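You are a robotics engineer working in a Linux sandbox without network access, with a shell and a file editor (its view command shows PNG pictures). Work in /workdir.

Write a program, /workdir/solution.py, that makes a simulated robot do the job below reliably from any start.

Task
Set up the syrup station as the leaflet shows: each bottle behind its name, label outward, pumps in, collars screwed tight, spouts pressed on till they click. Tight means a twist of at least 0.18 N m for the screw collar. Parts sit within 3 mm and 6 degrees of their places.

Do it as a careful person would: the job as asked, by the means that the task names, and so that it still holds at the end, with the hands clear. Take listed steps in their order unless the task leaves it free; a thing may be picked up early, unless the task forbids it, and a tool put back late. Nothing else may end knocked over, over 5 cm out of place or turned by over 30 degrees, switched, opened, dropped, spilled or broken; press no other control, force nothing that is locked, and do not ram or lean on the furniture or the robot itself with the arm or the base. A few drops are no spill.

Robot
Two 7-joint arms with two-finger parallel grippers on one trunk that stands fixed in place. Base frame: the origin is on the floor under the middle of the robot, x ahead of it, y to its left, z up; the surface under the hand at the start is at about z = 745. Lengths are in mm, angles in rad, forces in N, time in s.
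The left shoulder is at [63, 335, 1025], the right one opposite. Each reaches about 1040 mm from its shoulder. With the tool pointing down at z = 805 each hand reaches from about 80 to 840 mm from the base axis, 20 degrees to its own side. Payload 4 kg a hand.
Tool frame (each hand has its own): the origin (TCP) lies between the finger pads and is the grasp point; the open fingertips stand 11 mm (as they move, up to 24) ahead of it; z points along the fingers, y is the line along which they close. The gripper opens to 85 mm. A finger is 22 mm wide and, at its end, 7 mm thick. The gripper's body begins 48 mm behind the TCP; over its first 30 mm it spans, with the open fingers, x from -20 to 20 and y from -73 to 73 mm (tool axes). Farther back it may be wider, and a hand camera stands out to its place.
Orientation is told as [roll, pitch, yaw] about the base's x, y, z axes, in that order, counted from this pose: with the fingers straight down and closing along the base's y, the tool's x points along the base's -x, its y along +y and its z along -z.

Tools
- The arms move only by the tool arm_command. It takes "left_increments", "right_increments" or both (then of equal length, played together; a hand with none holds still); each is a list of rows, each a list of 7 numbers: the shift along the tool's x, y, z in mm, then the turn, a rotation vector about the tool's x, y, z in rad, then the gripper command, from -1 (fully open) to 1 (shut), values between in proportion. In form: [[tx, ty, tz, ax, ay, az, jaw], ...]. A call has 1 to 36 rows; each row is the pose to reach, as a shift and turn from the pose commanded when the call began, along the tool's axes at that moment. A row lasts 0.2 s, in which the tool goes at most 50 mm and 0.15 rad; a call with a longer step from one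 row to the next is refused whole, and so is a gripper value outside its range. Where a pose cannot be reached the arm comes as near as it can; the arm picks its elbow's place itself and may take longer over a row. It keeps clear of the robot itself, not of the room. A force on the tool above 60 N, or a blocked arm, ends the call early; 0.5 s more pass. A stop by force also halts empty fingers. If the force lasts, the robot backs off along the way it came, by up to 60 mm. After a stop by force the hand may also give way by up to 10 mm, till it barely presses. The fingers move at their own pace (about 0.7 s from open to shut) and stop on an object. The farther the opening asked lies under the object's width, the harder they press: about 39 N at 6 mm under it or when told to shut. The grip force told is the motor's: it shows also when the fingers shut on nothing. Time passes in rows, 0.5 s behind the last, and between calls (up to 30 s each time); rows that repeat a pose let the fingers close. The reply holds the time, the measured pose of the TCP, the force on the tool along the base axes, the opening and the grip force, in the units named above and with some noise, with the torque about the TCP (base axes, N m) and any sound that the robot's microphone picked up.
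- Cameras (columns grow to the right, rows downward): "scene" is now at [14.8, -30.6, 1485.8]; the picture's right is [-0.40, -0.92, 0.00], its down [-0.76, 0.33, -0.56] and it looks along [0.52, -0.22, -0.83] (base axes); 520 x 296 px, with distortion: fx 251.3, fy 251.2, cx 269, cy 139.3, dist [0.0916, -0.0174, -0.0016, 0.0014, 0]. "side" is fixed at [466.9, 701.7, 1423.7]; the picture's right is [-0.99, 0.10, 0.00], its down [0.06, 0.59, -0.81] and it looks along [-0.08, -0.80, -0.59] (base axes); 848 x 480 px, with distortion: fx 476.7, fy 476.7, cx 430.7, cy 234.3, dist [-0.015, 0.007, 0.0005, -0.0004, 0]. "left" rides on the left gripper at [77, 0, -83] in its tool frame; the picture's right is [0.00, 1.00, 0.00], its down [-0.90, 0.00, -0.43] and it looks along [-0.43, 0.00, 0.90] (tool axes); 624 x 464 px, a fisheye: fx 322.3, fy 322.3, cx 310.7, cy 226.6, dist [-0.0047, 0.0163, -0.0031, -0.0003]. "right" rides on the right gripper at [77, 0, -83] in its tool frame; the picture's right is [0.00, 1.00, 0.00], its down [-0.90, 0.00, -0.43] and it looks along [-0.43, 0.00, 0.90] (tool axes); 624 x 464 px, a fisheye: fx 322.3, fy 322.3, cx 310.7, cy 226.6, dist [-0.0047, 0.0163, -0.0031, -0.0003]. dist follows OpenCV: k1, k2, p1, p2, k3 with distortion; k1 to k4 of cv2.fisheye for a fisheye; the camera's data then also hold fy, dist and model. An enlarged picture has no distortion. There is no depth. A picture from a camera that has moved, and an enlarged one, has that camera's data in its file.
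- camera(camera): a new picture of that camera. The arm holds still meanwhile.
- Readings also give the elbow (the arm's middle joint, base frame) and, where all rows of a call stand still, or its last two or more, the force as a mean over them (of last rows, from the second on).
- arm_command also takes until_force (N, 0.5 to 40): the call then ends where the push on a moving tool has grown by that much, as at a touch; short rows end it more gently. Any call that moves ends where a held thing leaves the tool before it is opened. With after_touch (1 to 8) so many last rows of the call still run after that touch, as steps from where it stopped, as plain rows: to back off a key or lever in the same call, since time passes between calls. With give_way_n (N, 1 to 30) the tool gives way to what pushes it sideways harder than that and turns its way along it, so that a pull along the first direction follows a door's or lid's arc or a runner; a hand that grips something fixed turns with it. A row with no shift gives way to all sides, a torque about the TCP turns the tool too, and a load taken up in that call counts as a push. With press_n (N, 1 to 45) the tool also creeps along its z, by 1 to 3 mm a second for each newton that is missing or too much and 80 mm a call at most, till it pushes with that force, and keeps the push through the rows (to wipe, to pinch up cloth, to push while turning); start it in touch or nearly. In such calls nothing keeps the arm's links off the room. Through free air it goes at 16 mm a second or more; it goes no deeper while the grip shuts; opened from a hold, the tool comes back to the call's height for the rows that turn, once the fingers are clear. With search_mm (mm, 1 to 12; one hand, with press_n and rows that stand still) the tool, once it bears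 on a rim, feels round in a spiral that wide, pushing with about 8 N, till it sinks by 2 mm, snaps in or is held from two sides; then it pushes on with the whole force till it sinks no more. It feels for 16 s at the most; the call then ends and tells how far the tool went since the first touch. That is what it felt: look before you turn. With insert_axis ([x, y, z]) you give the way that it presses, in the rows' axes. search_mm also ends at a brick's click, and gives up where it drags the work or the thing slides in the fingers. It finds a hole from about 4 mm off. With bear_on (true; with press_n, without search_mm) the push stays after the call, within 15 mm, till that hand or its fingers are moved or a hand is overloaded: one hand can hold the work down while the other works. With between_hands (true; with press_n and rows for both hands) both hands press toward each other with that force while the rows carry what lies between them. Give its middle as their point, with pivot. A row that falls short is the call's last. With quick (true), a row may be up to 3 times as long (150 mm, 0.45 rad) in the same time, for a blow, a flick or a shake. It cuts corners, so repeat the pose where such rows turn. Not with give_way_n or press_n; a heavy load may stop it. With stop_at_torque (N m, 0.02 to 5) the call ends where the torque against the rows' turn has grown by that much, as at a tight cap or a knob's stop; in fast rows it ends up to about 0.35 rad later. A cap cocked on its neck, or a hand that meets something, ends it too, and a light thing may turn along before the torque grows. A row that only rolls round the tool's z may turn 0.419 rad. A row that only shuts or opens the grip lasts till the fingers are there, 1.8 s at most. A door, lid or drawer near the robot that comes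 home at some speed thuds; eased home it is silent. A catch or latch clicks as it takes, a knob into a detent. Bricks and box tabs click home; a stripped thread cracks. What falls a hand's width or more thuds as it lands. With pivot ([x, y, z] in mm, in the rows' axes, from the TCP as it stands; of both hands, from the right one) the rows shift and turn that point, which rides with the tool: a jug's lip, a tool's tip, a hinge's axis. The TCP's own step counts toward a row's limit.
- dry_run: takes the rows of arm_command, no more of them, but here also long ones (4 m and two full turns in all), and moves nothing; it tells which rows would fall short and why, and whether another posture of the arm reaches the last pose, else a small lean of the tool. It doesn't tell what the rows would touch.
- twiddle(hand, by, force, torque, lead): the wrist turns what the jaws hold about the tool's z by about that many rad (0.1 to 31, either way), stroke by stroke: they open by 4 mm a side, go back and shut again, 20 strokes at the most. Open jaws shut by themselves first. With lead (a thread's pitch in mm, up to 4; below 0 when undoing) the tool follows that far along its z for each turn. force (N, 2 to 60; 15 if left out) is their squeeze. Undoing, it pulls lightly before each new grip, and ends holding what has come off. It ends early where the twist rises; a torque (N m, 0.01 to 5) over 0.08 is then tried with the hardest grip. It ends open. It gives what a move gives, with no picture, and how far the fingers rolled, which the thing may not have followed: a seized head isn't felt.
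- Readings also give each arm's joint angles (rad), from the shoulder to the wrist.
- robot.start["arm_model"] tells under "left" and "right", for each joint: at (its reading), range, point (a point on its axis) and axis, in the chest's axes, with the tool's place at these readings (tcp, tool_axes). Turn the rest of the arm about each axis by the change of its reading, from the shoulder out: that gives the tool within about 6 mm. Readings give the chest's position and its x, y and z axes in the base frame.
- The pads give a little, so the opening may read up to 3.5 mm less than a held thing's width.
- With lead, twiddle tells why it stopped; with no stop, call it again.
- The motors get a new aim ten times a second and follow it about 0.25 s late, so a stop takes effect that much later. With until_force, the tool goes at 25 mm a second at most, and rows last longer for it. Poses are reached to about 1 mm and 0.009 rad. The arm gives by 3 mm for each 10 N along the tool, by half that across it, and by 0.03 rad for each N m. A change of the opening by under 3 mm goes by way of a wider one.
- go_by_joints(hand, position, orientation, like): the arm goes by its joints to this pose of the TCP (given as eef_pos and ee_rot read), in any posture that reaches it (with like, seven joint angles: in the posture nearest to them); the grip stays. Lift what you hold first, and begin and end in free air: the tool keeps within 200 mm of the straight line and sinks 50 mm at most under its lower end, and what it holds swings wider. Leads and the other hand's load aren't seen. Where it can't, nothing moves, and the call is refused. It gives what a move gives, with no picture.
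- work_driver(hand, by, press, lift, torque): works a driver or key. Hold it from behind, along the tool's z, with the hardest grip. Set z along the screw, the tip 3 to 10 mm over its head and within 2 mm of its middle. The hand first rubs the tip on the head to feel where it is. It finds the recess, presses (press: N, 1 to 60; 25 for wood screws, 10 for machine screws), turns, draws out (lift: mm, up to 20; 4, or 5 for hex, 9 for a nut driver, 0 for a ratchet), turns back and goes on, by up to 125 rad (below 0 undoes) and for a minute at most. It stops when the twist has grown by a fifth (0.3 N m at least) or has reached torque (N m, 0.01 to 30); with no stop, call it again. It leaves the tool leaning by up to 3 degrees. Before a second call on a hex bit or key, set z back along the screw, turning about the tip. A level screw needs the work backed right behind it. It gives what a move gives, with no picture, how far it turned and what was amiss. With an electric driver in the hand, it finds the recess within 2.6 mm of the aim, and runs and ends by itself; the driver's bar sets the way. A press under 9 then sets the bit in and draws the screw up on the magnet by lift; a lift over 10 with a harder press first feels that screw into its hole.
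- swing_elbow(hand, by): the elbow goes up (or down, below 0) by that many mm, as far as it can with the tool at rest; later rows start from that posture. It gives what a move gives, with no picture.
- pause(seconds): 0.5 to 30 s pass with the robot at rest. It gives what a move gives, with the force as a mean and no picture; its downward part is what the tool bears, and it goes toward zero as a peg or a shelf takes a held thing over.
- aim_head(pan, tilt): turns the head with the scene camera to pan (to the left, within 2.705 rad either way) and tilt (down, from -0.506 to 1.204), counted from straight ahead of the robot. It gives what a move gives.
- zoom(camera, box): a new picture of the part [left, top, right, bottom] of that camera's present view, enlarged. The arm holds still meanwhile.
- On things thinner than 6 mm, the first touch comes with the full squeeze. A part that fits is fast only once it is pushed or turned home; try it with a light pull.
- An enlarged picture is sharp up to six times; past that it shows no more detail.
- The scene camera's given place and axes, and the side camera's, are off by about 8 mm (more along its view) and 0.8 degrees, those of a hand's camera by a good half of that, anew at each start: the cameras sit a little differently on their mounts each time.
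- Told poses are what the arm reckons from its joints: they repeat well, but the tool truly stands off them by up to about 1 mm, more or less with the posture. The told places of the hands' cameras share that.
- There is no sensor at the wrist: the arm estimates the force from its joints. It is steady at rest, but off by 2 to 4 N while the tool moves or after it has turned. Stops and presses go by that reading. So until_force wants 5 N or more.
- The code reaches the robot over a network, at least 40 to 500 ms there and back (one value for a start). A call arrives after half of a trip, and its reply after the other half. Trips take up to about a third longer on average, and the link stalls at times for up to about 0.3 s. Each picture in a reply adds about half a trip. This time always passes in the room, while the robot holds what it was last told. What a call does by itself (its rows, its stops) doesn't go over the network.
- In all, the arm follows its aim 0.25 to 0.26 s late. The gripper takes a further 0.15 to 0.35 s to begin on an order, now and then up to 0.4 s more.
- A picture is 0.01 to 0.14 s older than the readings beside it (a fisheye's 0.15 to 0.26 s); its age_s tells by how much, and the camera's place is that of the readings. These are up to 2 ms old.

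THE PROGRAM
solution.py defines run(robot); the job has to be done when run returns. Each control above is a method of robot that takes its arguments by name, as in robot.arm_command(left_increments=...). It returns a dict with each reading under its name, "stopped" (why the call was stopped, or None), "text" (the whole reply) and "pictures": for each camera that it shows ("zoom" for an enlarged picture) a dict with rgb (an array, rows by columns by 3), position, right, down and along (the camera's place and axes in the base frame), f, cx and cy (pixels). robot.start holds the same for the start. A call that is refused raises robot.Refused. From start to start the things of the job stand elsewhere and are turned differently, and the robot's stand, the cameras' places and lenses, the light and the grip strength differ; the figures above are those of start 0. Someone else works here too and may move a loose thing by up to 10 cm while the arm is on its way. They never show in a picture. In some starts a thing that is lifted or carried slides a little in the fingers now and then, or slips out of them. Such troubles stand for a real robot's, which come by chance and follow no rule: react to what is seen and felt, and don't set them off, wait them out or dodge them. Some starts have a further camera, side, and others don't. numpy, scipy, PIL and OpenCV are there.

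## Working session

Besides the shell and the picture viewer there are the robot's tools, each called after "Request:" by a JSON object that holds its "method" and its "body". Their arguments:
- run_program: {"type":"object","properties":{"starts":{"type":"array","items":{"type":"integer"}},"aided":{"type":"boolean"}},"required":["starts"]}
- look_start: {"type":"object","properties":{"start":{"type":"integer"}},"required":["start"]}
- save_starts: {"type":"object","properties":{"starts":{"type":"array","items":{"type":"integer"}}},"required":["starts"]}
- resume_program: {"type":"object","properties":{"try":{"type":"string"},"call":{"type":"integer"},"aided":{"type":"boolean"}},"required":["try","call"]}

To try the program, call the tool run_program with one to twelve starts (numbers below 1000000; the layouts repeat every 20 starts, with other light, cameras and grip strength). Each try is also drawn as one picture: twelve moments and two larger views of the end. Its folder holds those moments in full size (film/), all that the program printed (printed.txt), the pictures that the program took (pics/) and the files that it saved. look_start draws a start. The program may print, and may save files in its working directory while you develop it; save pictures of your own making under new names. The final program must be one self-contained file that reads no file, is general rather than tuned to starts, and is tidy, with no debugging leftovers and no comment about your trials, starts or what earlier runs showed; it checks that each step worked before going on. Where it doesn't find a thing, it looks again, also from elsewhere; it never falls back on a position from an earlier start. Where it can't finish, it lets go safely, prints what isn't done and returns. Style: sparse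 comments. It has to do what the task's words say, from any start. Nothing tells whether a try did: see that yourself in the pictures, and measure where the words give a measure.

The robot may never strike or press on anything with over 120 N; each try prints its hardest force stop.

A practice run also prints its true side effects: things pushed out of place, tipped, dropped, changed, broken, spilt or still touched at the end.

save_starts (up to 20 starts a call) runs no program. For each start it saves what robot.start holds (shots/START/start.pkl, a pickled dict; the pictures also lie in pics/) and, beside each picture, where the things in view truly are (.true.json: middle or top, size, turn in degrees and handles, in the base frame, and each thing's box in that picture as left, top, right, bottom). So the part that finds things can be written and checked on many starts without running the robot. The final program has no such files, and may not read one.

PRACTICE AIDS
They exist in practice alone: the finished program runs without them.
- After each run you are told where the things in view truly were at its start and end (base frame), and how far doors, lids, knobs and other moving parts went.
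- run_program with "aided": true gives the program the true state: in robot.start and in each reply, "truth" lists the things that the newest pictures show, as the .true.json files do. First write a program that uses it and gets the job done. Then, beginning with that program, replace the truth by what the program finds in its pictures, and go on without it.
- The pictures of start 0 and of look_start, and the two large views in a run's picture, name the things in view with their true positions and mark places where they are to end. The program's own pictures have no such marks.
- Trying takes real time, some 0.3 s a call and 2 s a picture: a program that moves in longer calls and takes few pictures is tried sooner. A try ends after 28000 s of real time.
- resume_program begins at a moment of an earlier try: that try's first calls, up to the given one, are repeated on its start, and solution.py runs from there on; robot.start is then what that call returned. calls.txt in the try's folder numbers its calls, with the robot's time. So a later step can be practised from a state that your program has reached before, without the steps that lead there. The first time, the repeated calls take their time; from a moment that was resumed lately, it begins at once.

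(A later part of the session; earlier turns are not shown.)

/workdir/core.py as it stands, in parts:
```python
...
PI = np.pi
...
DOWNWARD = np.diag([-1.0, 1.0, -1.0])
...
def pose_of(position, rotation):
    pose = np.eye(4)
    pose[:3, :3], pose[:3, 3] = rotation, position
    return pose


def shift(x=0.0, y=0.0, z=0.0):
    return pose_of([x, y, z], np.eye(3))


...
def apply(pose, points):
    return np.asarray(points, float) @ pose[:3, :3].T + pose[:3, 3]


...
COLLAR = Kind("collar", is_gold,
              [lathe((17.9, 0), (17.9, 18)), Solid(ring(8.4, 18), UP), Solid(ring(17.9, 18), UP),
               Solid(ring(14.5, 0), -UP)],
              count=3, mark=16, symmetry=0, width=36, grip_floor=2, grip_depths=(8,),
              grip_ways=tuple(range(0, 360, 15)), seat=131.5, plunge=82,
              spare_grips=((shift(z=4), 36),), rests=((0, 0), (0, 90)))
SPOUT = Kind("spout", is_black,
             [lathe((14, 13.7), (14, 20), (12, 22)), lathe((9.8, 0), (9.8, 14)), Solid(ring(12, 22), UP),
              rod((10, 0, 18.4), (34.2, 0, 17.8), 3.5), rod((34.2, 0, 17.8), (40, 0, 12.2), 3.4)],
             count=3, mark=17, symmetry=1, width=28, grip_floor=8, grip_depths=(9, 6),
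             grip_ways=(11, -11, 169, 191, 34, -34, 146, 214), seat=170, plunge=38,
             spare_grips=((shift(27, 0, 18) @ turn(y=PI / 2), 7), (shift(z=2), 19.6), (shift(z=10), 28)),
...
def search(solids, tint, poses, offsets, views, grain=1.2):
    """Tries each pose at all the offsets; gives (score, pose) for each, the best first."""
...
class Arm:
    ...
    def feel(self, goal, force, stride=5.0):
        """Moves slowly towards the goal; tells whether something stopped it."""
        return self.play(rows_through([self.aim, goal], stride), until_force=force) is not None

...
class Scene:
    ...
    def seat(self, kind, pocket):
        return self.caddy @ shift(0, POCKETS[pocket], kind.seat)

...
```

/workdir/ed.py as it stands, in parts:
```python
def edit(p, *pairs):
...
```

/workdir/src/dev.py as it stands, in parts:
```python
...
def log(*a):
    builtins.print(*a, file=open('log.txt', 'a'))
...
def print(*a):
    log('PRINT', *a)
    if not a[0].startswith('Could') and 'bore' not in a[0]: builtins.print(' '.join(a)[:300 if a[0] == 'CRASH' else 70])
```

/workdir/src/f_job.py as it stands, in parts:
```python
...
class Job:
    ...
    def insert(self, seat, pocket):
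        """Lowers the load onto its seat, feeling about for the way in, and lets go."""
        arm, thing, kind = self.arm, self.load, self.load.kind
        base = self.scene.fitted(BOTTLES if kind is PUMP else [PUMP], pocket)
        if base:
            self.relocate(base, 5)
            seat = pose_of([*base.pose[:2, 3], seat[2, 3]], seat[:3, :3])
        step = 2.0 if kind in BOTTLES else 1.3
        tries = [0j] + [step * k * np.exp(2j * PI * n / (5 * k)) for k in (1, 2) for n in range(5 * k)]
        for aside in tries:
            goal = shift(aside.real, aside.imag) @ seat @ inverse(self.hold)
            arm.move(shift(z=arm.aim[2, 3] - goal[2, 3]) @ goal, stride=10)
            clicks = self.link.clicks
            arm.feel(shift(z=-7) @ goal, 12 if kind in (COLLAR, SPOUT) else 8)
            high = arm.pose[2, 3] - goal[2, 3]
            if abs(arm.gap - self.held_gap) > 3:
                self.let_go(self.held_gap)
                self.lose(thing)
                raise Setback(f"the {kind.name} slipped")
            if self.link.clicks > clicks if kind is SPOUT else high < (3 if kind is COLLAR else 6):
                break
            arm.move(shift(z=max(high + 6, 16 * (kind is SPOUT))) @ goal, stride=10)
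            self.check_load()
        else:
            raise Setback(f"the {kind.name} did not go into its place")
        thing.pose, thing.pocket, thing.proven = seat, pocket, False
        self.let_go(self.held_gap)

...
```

```bash
cd /workdir; ./cl 024_start113 243 300 | cut -c1-150 | grep -v "^[0-9]* r t [0-9.]*  p" | head -30; grep -E "(held|near)#(24|25|26)" runs/024_start113/log.txt | sed -E 's/ +/ /g' | cut -c1-140
```

```text
249 r t 500.8 {U12} p [477.0 -72.5 920.0] y1.306 F [1.2 0.2 -0.4] Tz 0.1 gap 36.1 20.5 q7 -2.321 ["STOP19: the force on the tool changed by as much as
253 r t 506.4 {U12} p [477.2 -73.7 919.6] y1.305 F [-1.2 -1.4 1.6] Tz -0.02 gap 36.1 20.5 q7 -2.211 ["STOP5: the force on the tool changed by as much 
257 r t 511.8 {U12} p [476.8 -72.1 921.1] y1.3 F [-1.3 0.3 -0.3] Tz 0.02 gap 35.7 20.8 q7 -2.206 ["STOP5: the force on the tool changed by as much as 
261 r t 518.0 {U12} p [473.5 -75.9 913.9] y1.309 F [0.3 0.1 -1.3] Tz 0.12 gap 35.7 21.1 q7 -1.993 ["STOP6: the force on the tool changed by as much as
265 r t 523.4 {U12} p [474.0 -76.5 913.4] y1.302 F [-1.6 -0.6 1.5] Tz -0.18 gap 35.7 20.9 q7 -1.977 ["STOP4: the force on the tool changed by as much 
269 r t 529.1 {U12} p [475.3 -79.8 915.6] y1.307 F [-0.6 -1.1 -0.2] Tz -0.09 gap 35.7 20.3 q7 -1.792 ["STOP5: the force on the tool changed by as much
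273 r t 534.7 {U12} p [477.0 -79.0 917.2] y1.314 F [-0.7 -0.7 1.1] Tz -0.03 gap 35.7 20.1 q7 -1.782 ["STOP4: the force on the tool changed by as much 
277 r t 540.3 {U12} p [477.1 -77.7 917.0] y1.3 F [0.1 0.4 1.6] Tz 0.1 gap 35.7 21.1 q7 -1.806 ["STOP5: the force on the tool changed by as much as was
281 r t 545.9 {U12} p [476.3 -76.3 917.1] y1.307 F [-0.4 0.6 1.3] Tz 0.25 gap 35.7 21.1 q7 -1.778 ["STOP5: the force on the tool changed by as much as
285 r t 551.5 {U12} p [473.4 -77.6 916.2] y1.305 F [-0.6 0.8 0.4] Tz 0.05 gap 35.7 20.6 q7 -1.765 ["STOP5: the force on the tool changed by as much as
289 r t 557.0 {U12} p [473.4 -77.5 915.7] y1.304 F [0.3 -1.5 1.4] Tz 0.01 gap 35.7 20.9 q7 -1.777 ["STOP5: the force on the tool changed by as much as
293 r t 562.7 {U12} p [471.5 -79.4 911.5] y1.309 F [-0.8 -0.6 0.4] Tz 0.15 gap 35.7 20.9 q7 -1.738 ["STOP5: the force on the tool changed by as much a
297 r t 568.8 {U12} p [473.2 -80.3 904.4] y1.306 F [-0.2 -0.6 0.3] Tz -0.14 gap 35.3 20.5 q7 -1.674 ["STOP6: the force on the tool changed by as much 
 held#240 coll 0.92 [ 0.8 1.1 23.4] d [ 0.2 0.9 -1.1] [-0. -0.2 0. ] err [-0.7 1.5 0. ] yaw 0.0 tilt 1
 held#242 coll 0.92 [ 0.6 1.1 23.1] d [-0.2 -0. -0.3] [-0. -0. 0.] err [-0.1 0.9 0.2] yaw 0.0 tilt 1
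 held#244 coll 0.94 [ 0.3 1.2 23.4] d [-0.3 0. 0.3] [-0. 0.1 -0. ] err [-0.3 1.5 -0. ] yaw 0.0 tilt 1
 held#246 coll 0.93 [ 0.6 0.9 23.1] d [ 0.3 -0.2 -0.3] [-0. -0. 0.] err [-0.5 0.9 0.5] yaw 0.0 tilt 1
 near#247 pump 0.84 moved [0.2 0.2 0. ] err [-0.6 0.8 -0.4] yaw 0.0 tilt 0
 held#251 coll 0.82 [ 1.3 1.2 22.1] d [ 0.6 0.3 -1. ] [-0. 7. 0.] err [-1.1 0.9 0.4] yaw 0.0 tilt 7
 held#255 coll 0.85 [ 1.6 0.9 21.7] d [ 0.3 -0.2 -0.4] [0. 0.9 0. ] err [-1.1 0.8 0.7] yaw 0.0 tilt 1
 held#259 coll 0.84 [ 2.2 0.7 20.2] d [ 0.6 -0.3 -1.6] [0. 8.9 0. ] err [-0.9 0.8 0.1] yaw 0.0 tilt 9
 held#263 coll 0.81 [ 2.1 0.8 19.5] d [-0.1 0.2 -0.6] [0. 0.7 0. ] err [-1.1 0.9 -0.2] yaw 0.0 tilt 1
 held#267 coll 0.81 [ 0.8 1.2 18.6] d [-1.2 0.4 -0.9] [0.9 5.7 0.1] err [-0.7 -0. -0.1] yaw 0.0 tilt 6
```

```bash
cd /workdir; ./cl 026_start125 224 300 | cut -c1-130 | grep  "U12" | head -30; grep -E "(held|near)#(22[5-9]|25[3-9]|28[1-9])" runs/026_start125/log.txt | sed -E 's/ +/ /g' | cut -c1-140
```

```text
229 l t 392.2 {U12} p [526.7 154.9 919.8] y0.789 F [0.8 -0.2 2.5] Tz -0.01 gap 35.6 41.9 q7 1.984 ["STOP19: the force on the tool 
233 l t 396.2 {U12} p [527.6 154.8 920.0] y0.78 F [-0.5 -0.1 1.6] Tz 0.08 gap 35.6 41.6 q7 1.99 ["STOP4: the force on the tool cha
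237 l t 400.4 {U12} p [525.9 155.8 913.2] y0.789 F [-0.2 1.6 3.0] Tz 0.2 gap 35.6 41.7 q7 1.981 ["STOP5: the force on the tool cha
245 l t 413.4 {U12} p [480.1 -161.8 781.8] y0.237 F [-0.6 -0.8 0.9] Tz -0.14 gap 47.6 0.0 q7 1.963
257 l t 431.1 {U12} p [526.8 74.1 919.1] y0.256 F [-0.9 0.1 -0.3] Tz -0.2 gap 35.6 42.2 q7 2.3 ["STOP19: the force on the tool cha
261 l t 434.9 {U12} p [527.5 73.9 921.9] y0.256 F [-0.6 -0.9 0.7] Tz -0.13 gap 35.6 41.8 q7 2.3 ["STOP4: the force on the tool cha
265 l t 438.8 {U12} p [527.3 75.2 919.0] y0.257 F [-0.1 0.5 2.3] Tz -0.03 gap 35.6 41.9 q7 2.295 ["STOP5: the force on the tool ch
269 l t 443.1 {U12} p [524.6 75.2 912.2] y0.257 F [0.6 2.0 2.7] Tz 0.13 gap 35.6 41.4 q7 2.283 ["STOP5: the force on the tool chan
277 l t 455.5 {U12} p [478.3 -231.0 782.7] y0.138 F [-1.5 -1.0 -0.3] Tz 0.06 gap 47.6 0.0 q7 1.881
285 l t 468.5 {U12} p [525.2 -6.2 920.0] y-0.005 F [-2.6 0.9 2.5] Tz -0.05 gap 35.6 41.6 q7 2.297 ["STOP19: the force on the tool 
289 l t 472.5 {U12} p [524.7 -5.4 919.7] y0.004 F [0.7 0.5 0.8] Tz 0.03 gap 35.6 42.1 q7 2.265 ["STOP5: the force on the tool chan
293 l t 476.2 {U12} p [524.3 -4.7 919.9] y-0.009 F [-0.7 2.4 2.4] Tz -0.04 gap 35.6 41.7 q7 2.278 ["STOP4: the force on the tool c
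297 l t 480.6 {U12} p [523.7 -4.6 913.3] y0.002 F [-1.0 0.2 1.8] Tz -0.01 gap 35.6 41.7 q7 2.26 ["STOP5: the force on the tool cha
 held#226 coll 0.92 [-0.6 0.6 25. ] d [0. 0.1 0.2] [ 0. 0. -0.] err [0.6 1.2 0.5] yaw -0.0 tilt 0
 near#227 pump 0.82 moved [0.9 0.5 0. ] err [0.3 0.7 0. ] yaw -0.0 tilt 0
 held#254 coll 0.91 [-1.1 0.4 24.1] d [-0. -0.2 -0.3] [ 0. -0.2 0. ] err [1. 0.3 0.2] yaw 0.0 tilt 0
 near#255 pump 0.84 moved [ 0.7 -0.3 0. ] err [0.2 0.2 0. ] yaw 0.0 tilt 0
 held#259 coll 0.84 [-1.2 0.6 24.4] d [-0. 0.2 0.3] [ 0. -0. 0.] err [1. 1. 0.3] yaw 0.0 tilt 0
 held#282 coll 0.90 [ 1.7 0.7 25.1] d [ 0.1 0.2 -0.3] [0. 0.1 0. ] err [1.3 0.4 0.2] yaw -0.0 tilt 0
 near#283 pump 0.80 moved [ 0.3 -0.2 0. ] err [1.1 0.2 0. ] yaw 0.0 tilt 0
 held#287 coll 0.84 [ 1.6 0.6 25. ] d [-0.1 -0. -0.2] [-0. 0.8 0. ] err [0.7 0.7 0.3] yaw -0.0 tilt 1
```

```bash
cd /workdir; cat > t24.py <<'E'
import glob,re,sys,numpy as np
from core import *
np.set_printoptions(suppress=True,precision=1)
rows=[]
for r in sorted(glob.glob('runs/02[0-9]_*')):
    try: L=open(r+'/log.txt').read()
    except: continue
    C={int(l.split()[0]):l for l in open(r+'/calls.log')}
    held={int(m[1]):(m[2],np.array(m[3].split(),float),np.array((m[4] or '0 0 0').split(),float)) for m in re.finditer(r'held#(\d+) (\w+) \S+ \[(.*?)\] d \[.*?\] \[.*?\] (?:err \[(.*?)\])?',L)}
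    near={int(m[1]):(np.array(m[2].split(),float),np.array((m[3] or '0 0 0').split(),float)) for m in re.finditer(r'near#(\d+) \w+ \S+ moved \[(.*?)\] (?:err \[(.*?)\])?',L)}
    for m in re.finditer(r'#(\d+)-(\d+) t\d+ insert \(\[(.*?)\]',L):
        a,b=int(m[1]),int(m[2]); seat=np.array(m[3].split(),float)
        if a not in held or held[a][0]!='coll': continue
        def pose(n):
            p=eval(re.search(r' p (\[.*?\])',C[n])[1]); q=eval(re.search(r' r (\[.*?\])',C[n])[1])
            return pose_of(p,Rotation.from_euler('xyz',q).as_matrix()@DOWNWARD)
        top=apply(pose(a+2),held[a][1]); bot=apply(pose(a+3),held[a][1])
        rel=(held[a][2]-near[a+1][1])[:2]
        d=(bot-top)[:2]
        rows.append((b-a>5,*d,*rel,*(d-rel),bot[2]-seat[2],C[a+3].split()[2]=='l'))
R=np.array(rows)
for ok in (0,1):
    S=R[R[:,0]==ok]; print(ok,len(S),S.mean(0).round(2).tolist(),S.std(0).round(2).tolist())
print(R[R[:,0]==1])
E
python t24.py
```

```text
0 62 [0.0, 0.0, 0.19, -0.03, 0.14, 0.03, 0.05, -0.55, 0.21] [0.0, 0.53, 0.67, 0.49, 0.49, 0.62, 0.79, 0.72, 0.41]
1 16 [1.0, 0.28, 0.03, -0.02, -0.04, 0.3, 0.07, 6.62, 0.38] [0.0, 0.4, 0.69, 0.39, 0.61, 0.4, 1.14, 1.64, 0.48]
[[ 1.   0.1  0.9  0.2  0.3 -0.1  0.6  6.3  0. ]
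 [ 1.   0.4  1.  -0.7 -1.2  1.1  2.2  9.8  0. ]
 [ 1.  -0.4  0.3 -0.2  0.1 -0.2  0.2  4.8  0. ]
 [ 1.   0.6  0.6  0.5  0.   0.1  0.6  8.3  0. ]
 [ 1.   0.4 -1.4  0.3  0.8  0.1 -2.2  4.9  1. ]
 [ 1.  -0.1  0.2  0.1 -0.1 -0.2  0.3  5.3  1. ]
 [ 1.   0.  -0.6 -0.3  0.1  0.3 -0.7  4.9  1. ]
 [ 1.  -0.   0.6 -0.6 -0.4  0.6  1.   5.8  0. ]
 [ 1.   0.5 -0.7  0.1  0.1  0.4 -0.8  8.8  0. ]
 [ 1.   0.5  0.7 -0.1  0.6  0.6  0.1  6.4  0. ]
 [ 1.  -0.3  0.7 -0.3 -1.7  0.   2.4  8.7  0. ]
 [ 1.   0.6 -0.1 -0.4 -0.2  1.   0.1  8.5  0. ]
 [ 1.   0.1 -0.4 -0.2  0.1  0.3 -0.5  4.2  0. ]
 [ 1.   0.1 -0.3  0.3  0.5 -0.2 -0.8  6.3  1. ]
 [ 1.   1.  -0.5  0.8  0.1  0.2 -0.6  6.5  1. ]
 [ 1.   0.9 -0.7  0.2  0.2  0.7 -0.9  6.5  1. ]]
```

```bash
cd /workdir; cat ed.py; python - <<'E'
from ed import edit
edit('src/f_job.py',
("""        tries = [0j] + [step * k * np.exp(2j * PI * n / (5 * k)) for k in (1, 2) for n in range(5 * k)]
""","""        tries = [0j] + [k * step * np.exp(2.4j * n) for k in (1, 2) for n in range(1, 5 * k + 1)]
"""),
("""            arm.feel(shift(z=-7) @ goal, 12 if kind in (COLLAR, SPOUT) else 8)
""","""            arm.feel(shift(z=-7) @ goal, 12 if kind in (COLLAR, SPOUT) else 8, stride=3 if aside else 5)
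"""))
E
./mk dev; cat src/d_scene.py src/e_plan.py
```

```text
def edit(p, *pairs):
    s=open(p).read()
    for pair in pairs:
        if len(pair)==3:
            a,b,new=pair; i=s.index(a); j=s.index(b,i) if b else len(s); s=s[:i]+new+s[j:]
        else:
            assert pair[0] in s, pair[0]; s=s.replace(*pair)
    open(p,'w').write(s)
1656 core.py


class Obstacles:
    FAR = 20.0

    def __init__(self, bodies):
        solids = [(pose, solid) for pose, solids in bodies for solid in solids if solid.faces is None]
        self.solids = [(inverse(pose), solid) for pose, solid in solids]
        corners = [apply(pose, solid.corners) for pose, solid in solids]
        self.low = np.reshape([c.min(0) for c in corners], (-1, 3)) - self.FAR
        self.high = np.reshape([c.max(0) for c in corners], (-1, 3)) + self.FAR

    def gaps(self, points):
        """How near the points come to each solid."""
        gaps = np.full(len(self.solids), self.FAR)
        columns = np.ascontiguousarray(points.T)
        for i in np.flatnonzero(((self.low < columns.max(1)) & (self.high > columns.min(1))).all(1)):
            near = ((columns > self.low[i, :, None]) & (columns < self.high[i, :, None])).all(0)
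            if near.any():
                back, solid = self.solids[i]
                gaps[i] = min(self.FAR, solid.distance(apply(back, points[near])).min())
        return gaps


class Scene:
    """What is known of the workplace."""

    def __init__(self, board, size, caddy):
        self.board, self.half, self.caddy = board, size / 2, caddy
        self.things, self.rack_holes, self.pegs = [], [], []
        self.rearmost = (0, 0)

    @property
    def level(self):
        return self.caddy[2, 3]

    def rebase(self, caddy):
        change = caddy @ inverse(self.caddy)
        self.board, self.caddy = change @ self.board, caddy
        for thing in self.things:
            thing.pose = change @ thing.pose

    def loose(self, kind):
        return [thing for thing in self.things if thing.kind is kind and thing.pocket is None]

    def fitted(self, kinds, pocket):
        return next((thing for thing in self.things if thing.kind in kinds and thing.pocket == pocket), None)

    def missing(self, kind):
        return kind.count - sum(thing.kind is kind for thing in self.things)

    def seat(self, kind, pocket):
        return self.caddy @ shift(0, POCKETS[pocket], kind.seat)

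    def free(self, pocket, thing):
        seat = self.seat(thing.kind, pocket)
        return all(apart(other.pose, seat) > 10 for other in self.things if other.pocket is None and other is not thing)

    def rack(self):
        if not self.rack_holes:
            return []
        x, y = np.array(self.rack_holes).T
        doubt = max(0, RACK_SPAN - np.ptp(y))
        across, ends = np.median(x) + [-21, 21], (y.min() - 32 - doubt, y.max() + 32 + doubt)
        return [box(across, ends, (RACK_HEIGHT - 10, RACK_HEIGHT)),
                box(across, (ends[0], y.min() - 20), (0, RACK_HEIGHT)),
                box(across, (y.max() + 20, ends[1]), (0, RACK_HEIGHT))]

    def bodies(self, but=None):
        return [(self.caddy, CADDY + self.rack())] + [
            (thing.pose, thing.kind.solids) for thing in self.things if thing is not but]

    def ground(self):
        x, y = self.half
        return [box((-x, x), (-y, y), (-60, 0)), box((-900, x + 60), (-900, 900), (-90, -BOARD_THICKNESS))]

    def obstacles(self, but=None):
        """The bodies and the ground. The room behind and beside counts as taken, but where a thing has lain."""
        (x, y), (rear, bay) = self.half, self.rearmost
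        room = self.ground() + [box((-900, 900), (side * (y + 280), side * 1200), (-100, 900)) for side in (-1, 1)]
        for front, sides in ((-x, (-900, bay - 90)), (min(-x, rear - 50), (bay - 90, bay + 90)), (-x, (bay + 90, 900))):
            room.append(Solid([(front - back, side, z) for side in sides
                               for back, z in ((10, -12), (130, 265), (500, 265), (500, -12))]))
        return Obstacles(self.bodies(but) + [(self.board, room)])

    def rests(self, thing):
        """The poses in which a thing can be set down in the open, each with a cost."""
        kind, others = thing.kind, [other for other in self.things if other is not thing]
        taken = [apply(self.caddy, np.vstack([skin_of(CADDY + self.rack(), 20), *self.pegs]))]
        taken = np.vstack(taken + [apply(other.pose, other.kind.skin) for other in others])
        places = apply(self.board, level_grid(20, *self.half - 60))
        room = norm((places[:, :, None] - taken)[..., :2]).min(-1)
        found = [(0, self.caddy @ shift(*hole, RACK_HEIGHT)) for hole in self.rack_holes if kind is PUMP]
        found = [(cost, pose) for cost, pose in found if all(apart(pose, other.pose) > 20 for other in others)]
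        for place, lean, yaw in itertools.product(peaks_of(room, places, 5, 45)[:5], kind.rests, range(0, 360, 30)):
            pose = turn(z=np.radians(yaw)) @ turn(*np.radians(lean))
            skin = apply(pose, kind.skin)
            pose = shift(*place - np.r_[skin[:, :2].mean(0), skin[:, 2].min() - 3]) @ pose
            if norm((apply(pose, kind.skin[::5])[:, None] - taken)[..., :2]).min() > 25:
                found.append((6 * tilt_of(pose), pose))
        return found

    def screened(self, views, but=None):
        return [view.behind(self.bodies(but)) for view in views]

    def update(self, views, kinds, needed):
        """Forgets loose things that are gone and finds missing ones that stand upright."""
        for thing in list(self.things):
            share = colour_share(thing.kind, thing.pose, self.screened(views, thing))
            if thing.pocket is None and share is not None and share < 0.15 and tilt_of(thing.pose) < 0.2:
                self.things.remove(thing)
        for kind in kinds:
            if self.missing(kind):
                self.find_upright(kind, self.screened(views), needed)

    def find_upright(self, kind, views, needed):
        height = RACK_HEIGHT if kind is PUMP else 0
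        points, fits = apply(self.board, level_grid(3, *self.half + 6) + (height + kind.mark) * UP), []
        for place in spots(kind, views, points, 3)[:kind.count + 3]:
            near = [view for view in views if view.scale(place) > 0.65]
            score, pose = fit_upright(kind, place - kind.mark * UP, near)
            if score > needed and (colour_share(kind, pose, near) or 0) > 0.5:
                fits.append((score, pose))
        for _, pose in sorted(fits, key=lambda fit: -fit[0]):
            if self.add(kind, pose):
                place = apply(inverse(self.caddy), pose[:3, 3])
                if kind is PUMP:
                    self.rack_holes.append(place[:2])
                elif kind is SPOUT:
                    self.pegs.append(place)

    def find_seated(self, kind, views):
        """Finds a thing that has dropped onto a seat. One with a front stays loose, to be fitted anew."""
        for pocket in range(3):
            if not self.fitted(BOTTLES if kind in BOTTLES else [kind], pocket):
                seat, screened = self.seat(kind, pocket), self.screened(views)
                score, pose = fit_near(kind, seat, screened, 3)
                if score > 0.65 and apart(pose, seat) < 5 and (colour_share(kind, pose, views) or 0) > 0.6:
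                    if (thing := self.add(kind, pose)) and not kind.symmetry:
                        thing.pocket = pocket

    def find_fallen(self, kind, views, centre):
        bodies, views = Obstacles(self.bodies()), self.screened(views)
        places = [place for place in lumps(kind, views, np.r_[centre[:2], self.level])
                  if bodies.gaps(place[None]).min() > 2 and sum(view.sees(place[None])[0] for view in views) > 1
                  and apply(inverse(self.board), place)[0] < self.half[0] + 45]
        bearers = Obstacles(self.bodies() + [(self.board, self.ground())])
        tries, needed = (8, 0.8) if kind is PUMP else (3, 0.68)  # any two straight edges look like a pump
        for place in places[:tries]:
            score, pose = fit_fallen(kind, place, views)
            if needed - 0.15 < score < needed:
                score, pose = fit_fallen(kind, apply(pose, kind.mark * UP), views)
            skin = apply(pose, kind.skin)
            height = skin[:, 2].min() - self.level
            borne = bearers.gaps(skin).min() > -7 and bearers.gaps(skin[kind.skin[:, 2] > -60]).min() < 5
            if score >= needed and borne and self.add(kind, shift(z=-height * (-7 < height < 4)) @ pose):
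                return

    def add(self, kind, pose):
        if not self.missing(kind) or any(apart(pose, t.pose) < 15 for t in self.things if t.kind is kind):
            return None
        self.things.append(Thing(kind, pose))
        self.rearmost = min(self.rearmost, tuple(apply(inverse(self.board), self.things[-1].mark)[:2]))
        return self.things[-1]


HOVER = 80
SPARE = 12
HEIGHTS = (24, 38, 54, 100, 156, 210, 260)


def route(arm, start, goal, cloud, obstacles, level, loaded):
    """The legs of a clear way, or None. A load is kept low and level, an empty hand high."""
    first, last = arm.yaws(start, goal)
    leans = [complex(*yaw_and_lean(pose)[1]) for pose in (start, goal)]

    def pose_at(corner):
        share = corner[3]
        lean = (1 - share) * leans[0] + share * leans[1] * np.exp(1j * loaded * (first - last))
        lean *= np.exp(1j * loaded * share * (last - first))
        return tool_pose(corner[:3], first + share * (last - first), (lean.real, lean.imag))

    def poses_between(a, b):
        turning = abs(b[3] - a[3]) * (abs(last - first) + abs(leans[1] - leans[0]))
        count = int(max(norm(np.subtract(b, a)) / 14, turning / 0.12)) + 2
        return (pose_at(corner) for corner in np.linspace(a, b, count))

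    @lru_cache(None)
    def gaps_at(corner):
        pose = pose_at(corner)
        return obstacles.gaps(apply(pose, cloud)) if corner in ends or arm.strain(pose) < 2.5 else None

    @lru_cache(None)
    def clear(a, b, least):
        needed = np.minimum(np.minimum(gaps_at(a), gaps_at(b)) - 1.5, 12)
        if a[:2] == b[:2] and a[3] == b[3]:
            needed[needed < -2] = -np.inf  # it is drawn out of a hole
        else:
            needed = np.maximum(needed, least)
        return all(arm.strain(pose) <= worst and (obstacles.gaps(apply(pose, cloud)) >= needed).all()
                   for pose in poses_between(a, b))

    def lifted(pose, height):
        return pose[2, 3] + max(0, level + height - apply(pose, cloud)[:, 2].min())

    ends = (*start[:3, 3], 0), (*goal[:3, 3], 1)
    worst = max(2.5, arm.strain(start))
    out, back = ([(*pose[:2, 3], lifted(pose, height), share) for height in HEIGHTS]
                 for share, pose in enumerate((start, goal)))
    weights = [1 + height / 70 if loaded else 1 if height > 200 else 12 - height / 30 for height in HEIGHTS]
    ways = [(weight * norm(np.subtract(a, b)[:2]) + a[2] + b[2], (a, b)) for weight, a, b in zip(weights, out, back)]
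    for via in grid(45, 225, 360) + (start + goal)[:2, 3] / 2:
        lengths = norm(via - start[:2, 3]), norm(via - goal[:2, 3])
        ways += [(u * lengths[0] + w * lengths[1] + 2 * max(a[2], b[2]) + 120, (a, (*via, *a[2:]), (*via, *b[2:]), b))
                 for u, a in zip(weights, out) for w, b in zip(weights, back)]
    ways.sort()
    for least in (11, 2):
        for _, middle in ways:
            if all(gaps_at(corner) is not None and (gaps_at(corner) >= least).all() for corner in middle):
                legs = [(a, b) for a, b in zip((ends[0], *middle), (*middle, ends[1])) if a != b]
                if all(clear(a, b, least) for a, b in legs):
                    return [list(poses_between(a, b)) for a, b in legs]
    return None


@lru_cache
def holds(kind, spare):
    """The ways to hold a part, as (cost, its pose in the tool's frame, width). Spare ones do not serve to fit it."""
    def hold(axis, way, pitch, depth, width):
        tool = axis @ turn(z=np.radians(way)) @ turn(y=pitch) @ pose_of(0, DOWNWARD)
        return inverse(tool @ shift(z=depth - finger_reach(width))), width

    found, pitches = [], np.radians(range(-170, 181, 10))
    for way, pitch, depth in itertools.product(kind.grip_ways, pitches, kind.grip_depths):
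        height = kind.grip_floor + depth * abs(np.cos(pitch)) + 11 * abs(np.sin(pitch))
        cost = 0.15 * (kind.grip_depths[0] - depth) + (kind is SPOUT) * 0.5 * abs(np.sin(np.radians(way)))
        found.append((cost, *hold(shift(z=height), way, pitch, depth, kind.width)))
    for (axis, width), way, pitch in itertools.product(kind.spare_grips * spare, range(0, 360, 15), pitches):
        pose, _ = hold(axis, way, pitch, 4, width)
        if Obstacles([(inverse(pose), hand_solids(width))]).gaps(kind.skin).min() > -0.5:
            found.append((0.5, pose, width))
    return found


def effort(arm, tool, width, lift, obstacles):
    """How awkward it is to grip or let go at a pose; infinite if it cannot be done."""
    strain = max(arm.strain(pose, 12) for pose in (tool, shift(z=lift) @ tool, tool @ shift(z=-HOVER)))
    if strain > 2:
        return np.inf
    gaps = obstacles.FAR
    stages = [(tool @ shift(z=-back), width + SPARE) for back in (0, 12, 30, 55, HOVER)]
    for pose, gap in stages + [(shift(z=z) @ tool, width) for z in (0, lift)]:
        gaps = np.minimum(gaps, obstacles.gaps(apply(pose, hand_skin(gap, 8))))
        if gaps.min() < 1:
            return np.inf
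    return strain + 0.1 * np.maximum(8 - np.sort(gaps), 0) @ np.r_[0.5, np.ones(len(gaps) - 1)]


def draw_of(kind, pose):
    """How far a thing must rise from where it rests to be free."""
    return kind.plunge if kind in BOTTLES or kind is PUMP and tilt_of(pose) < 0.3 else 20


def spun(kind, goals):
    """The goals, for a round part in every turn about its axis."""
    return [(cost, goal @ turn(z=spin)) for cost, goal in goals
            for spin in ([0] if kind.symmetry else np.radians(range(0, 360, 15)))]


def grasps(arms, thing, goals, spare, obstacles, dislike):
    """Yields (arm, hold, width, goal) for taking a thing to one of the goals, the easiest first."""
    kind, order, queue, known = thing.kind, itertools.count(), [], {}
    costs, goals = map(np.array, zip(*spun(kind, goals)))
    costs = costs + 0.05 * norm((goals - thing.pose)[:, :3, 0])

    def leaning(poses, hold, most):
        slant = np.arccos(np.clip(-poses[..., 2, :3] @ hold[2, :3], -1, 1))
        return np.where(slant < most, slant + 2 * slant ** 2, np.inf)

    def push(cost, *entry):
        if cost < np.inf:
            heapq.heappush(queue, (cost, next(order), *entry))

    for (cost, hold, width), arm in itertools.product(holds(kind, spare), arms):
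        cost += leaning(thing.pose, hold, 1.3) + min(costs + leaning(goals, hold, 1.8))
        push(cost + dislike(arm, thing.pose @ inverse(hold)), "pick", arm, hold, width, None)
    while queue:
        cost, _, stage, arm, hold, width, goal = heapq.heappop(queue)
        if stage == "pick":
            cost += effort(arm, thing.pose @ inverse(hold), width, draw_of(kind, thing.pose), obstacles)
            placing = costs + leaning(goals, hold, 1.8)
            for more, goal in zip(placing - min(placing), goals):
                push(cost + more, "place", arm, hold, width, goal)
        elif stage == "place":
            place = goal @ inverse(hold)
            key = arm, width, place.round(2).tobytes()
            if key not in known:
                known[key] = effort(arm, place, width, draw_of(kind, goal) if spare else kind.plunge, obstacles)
            push(cost + known[key], "ready", arm, hold, width, goal)
        else:
            yield arm, hold, width, goal
```

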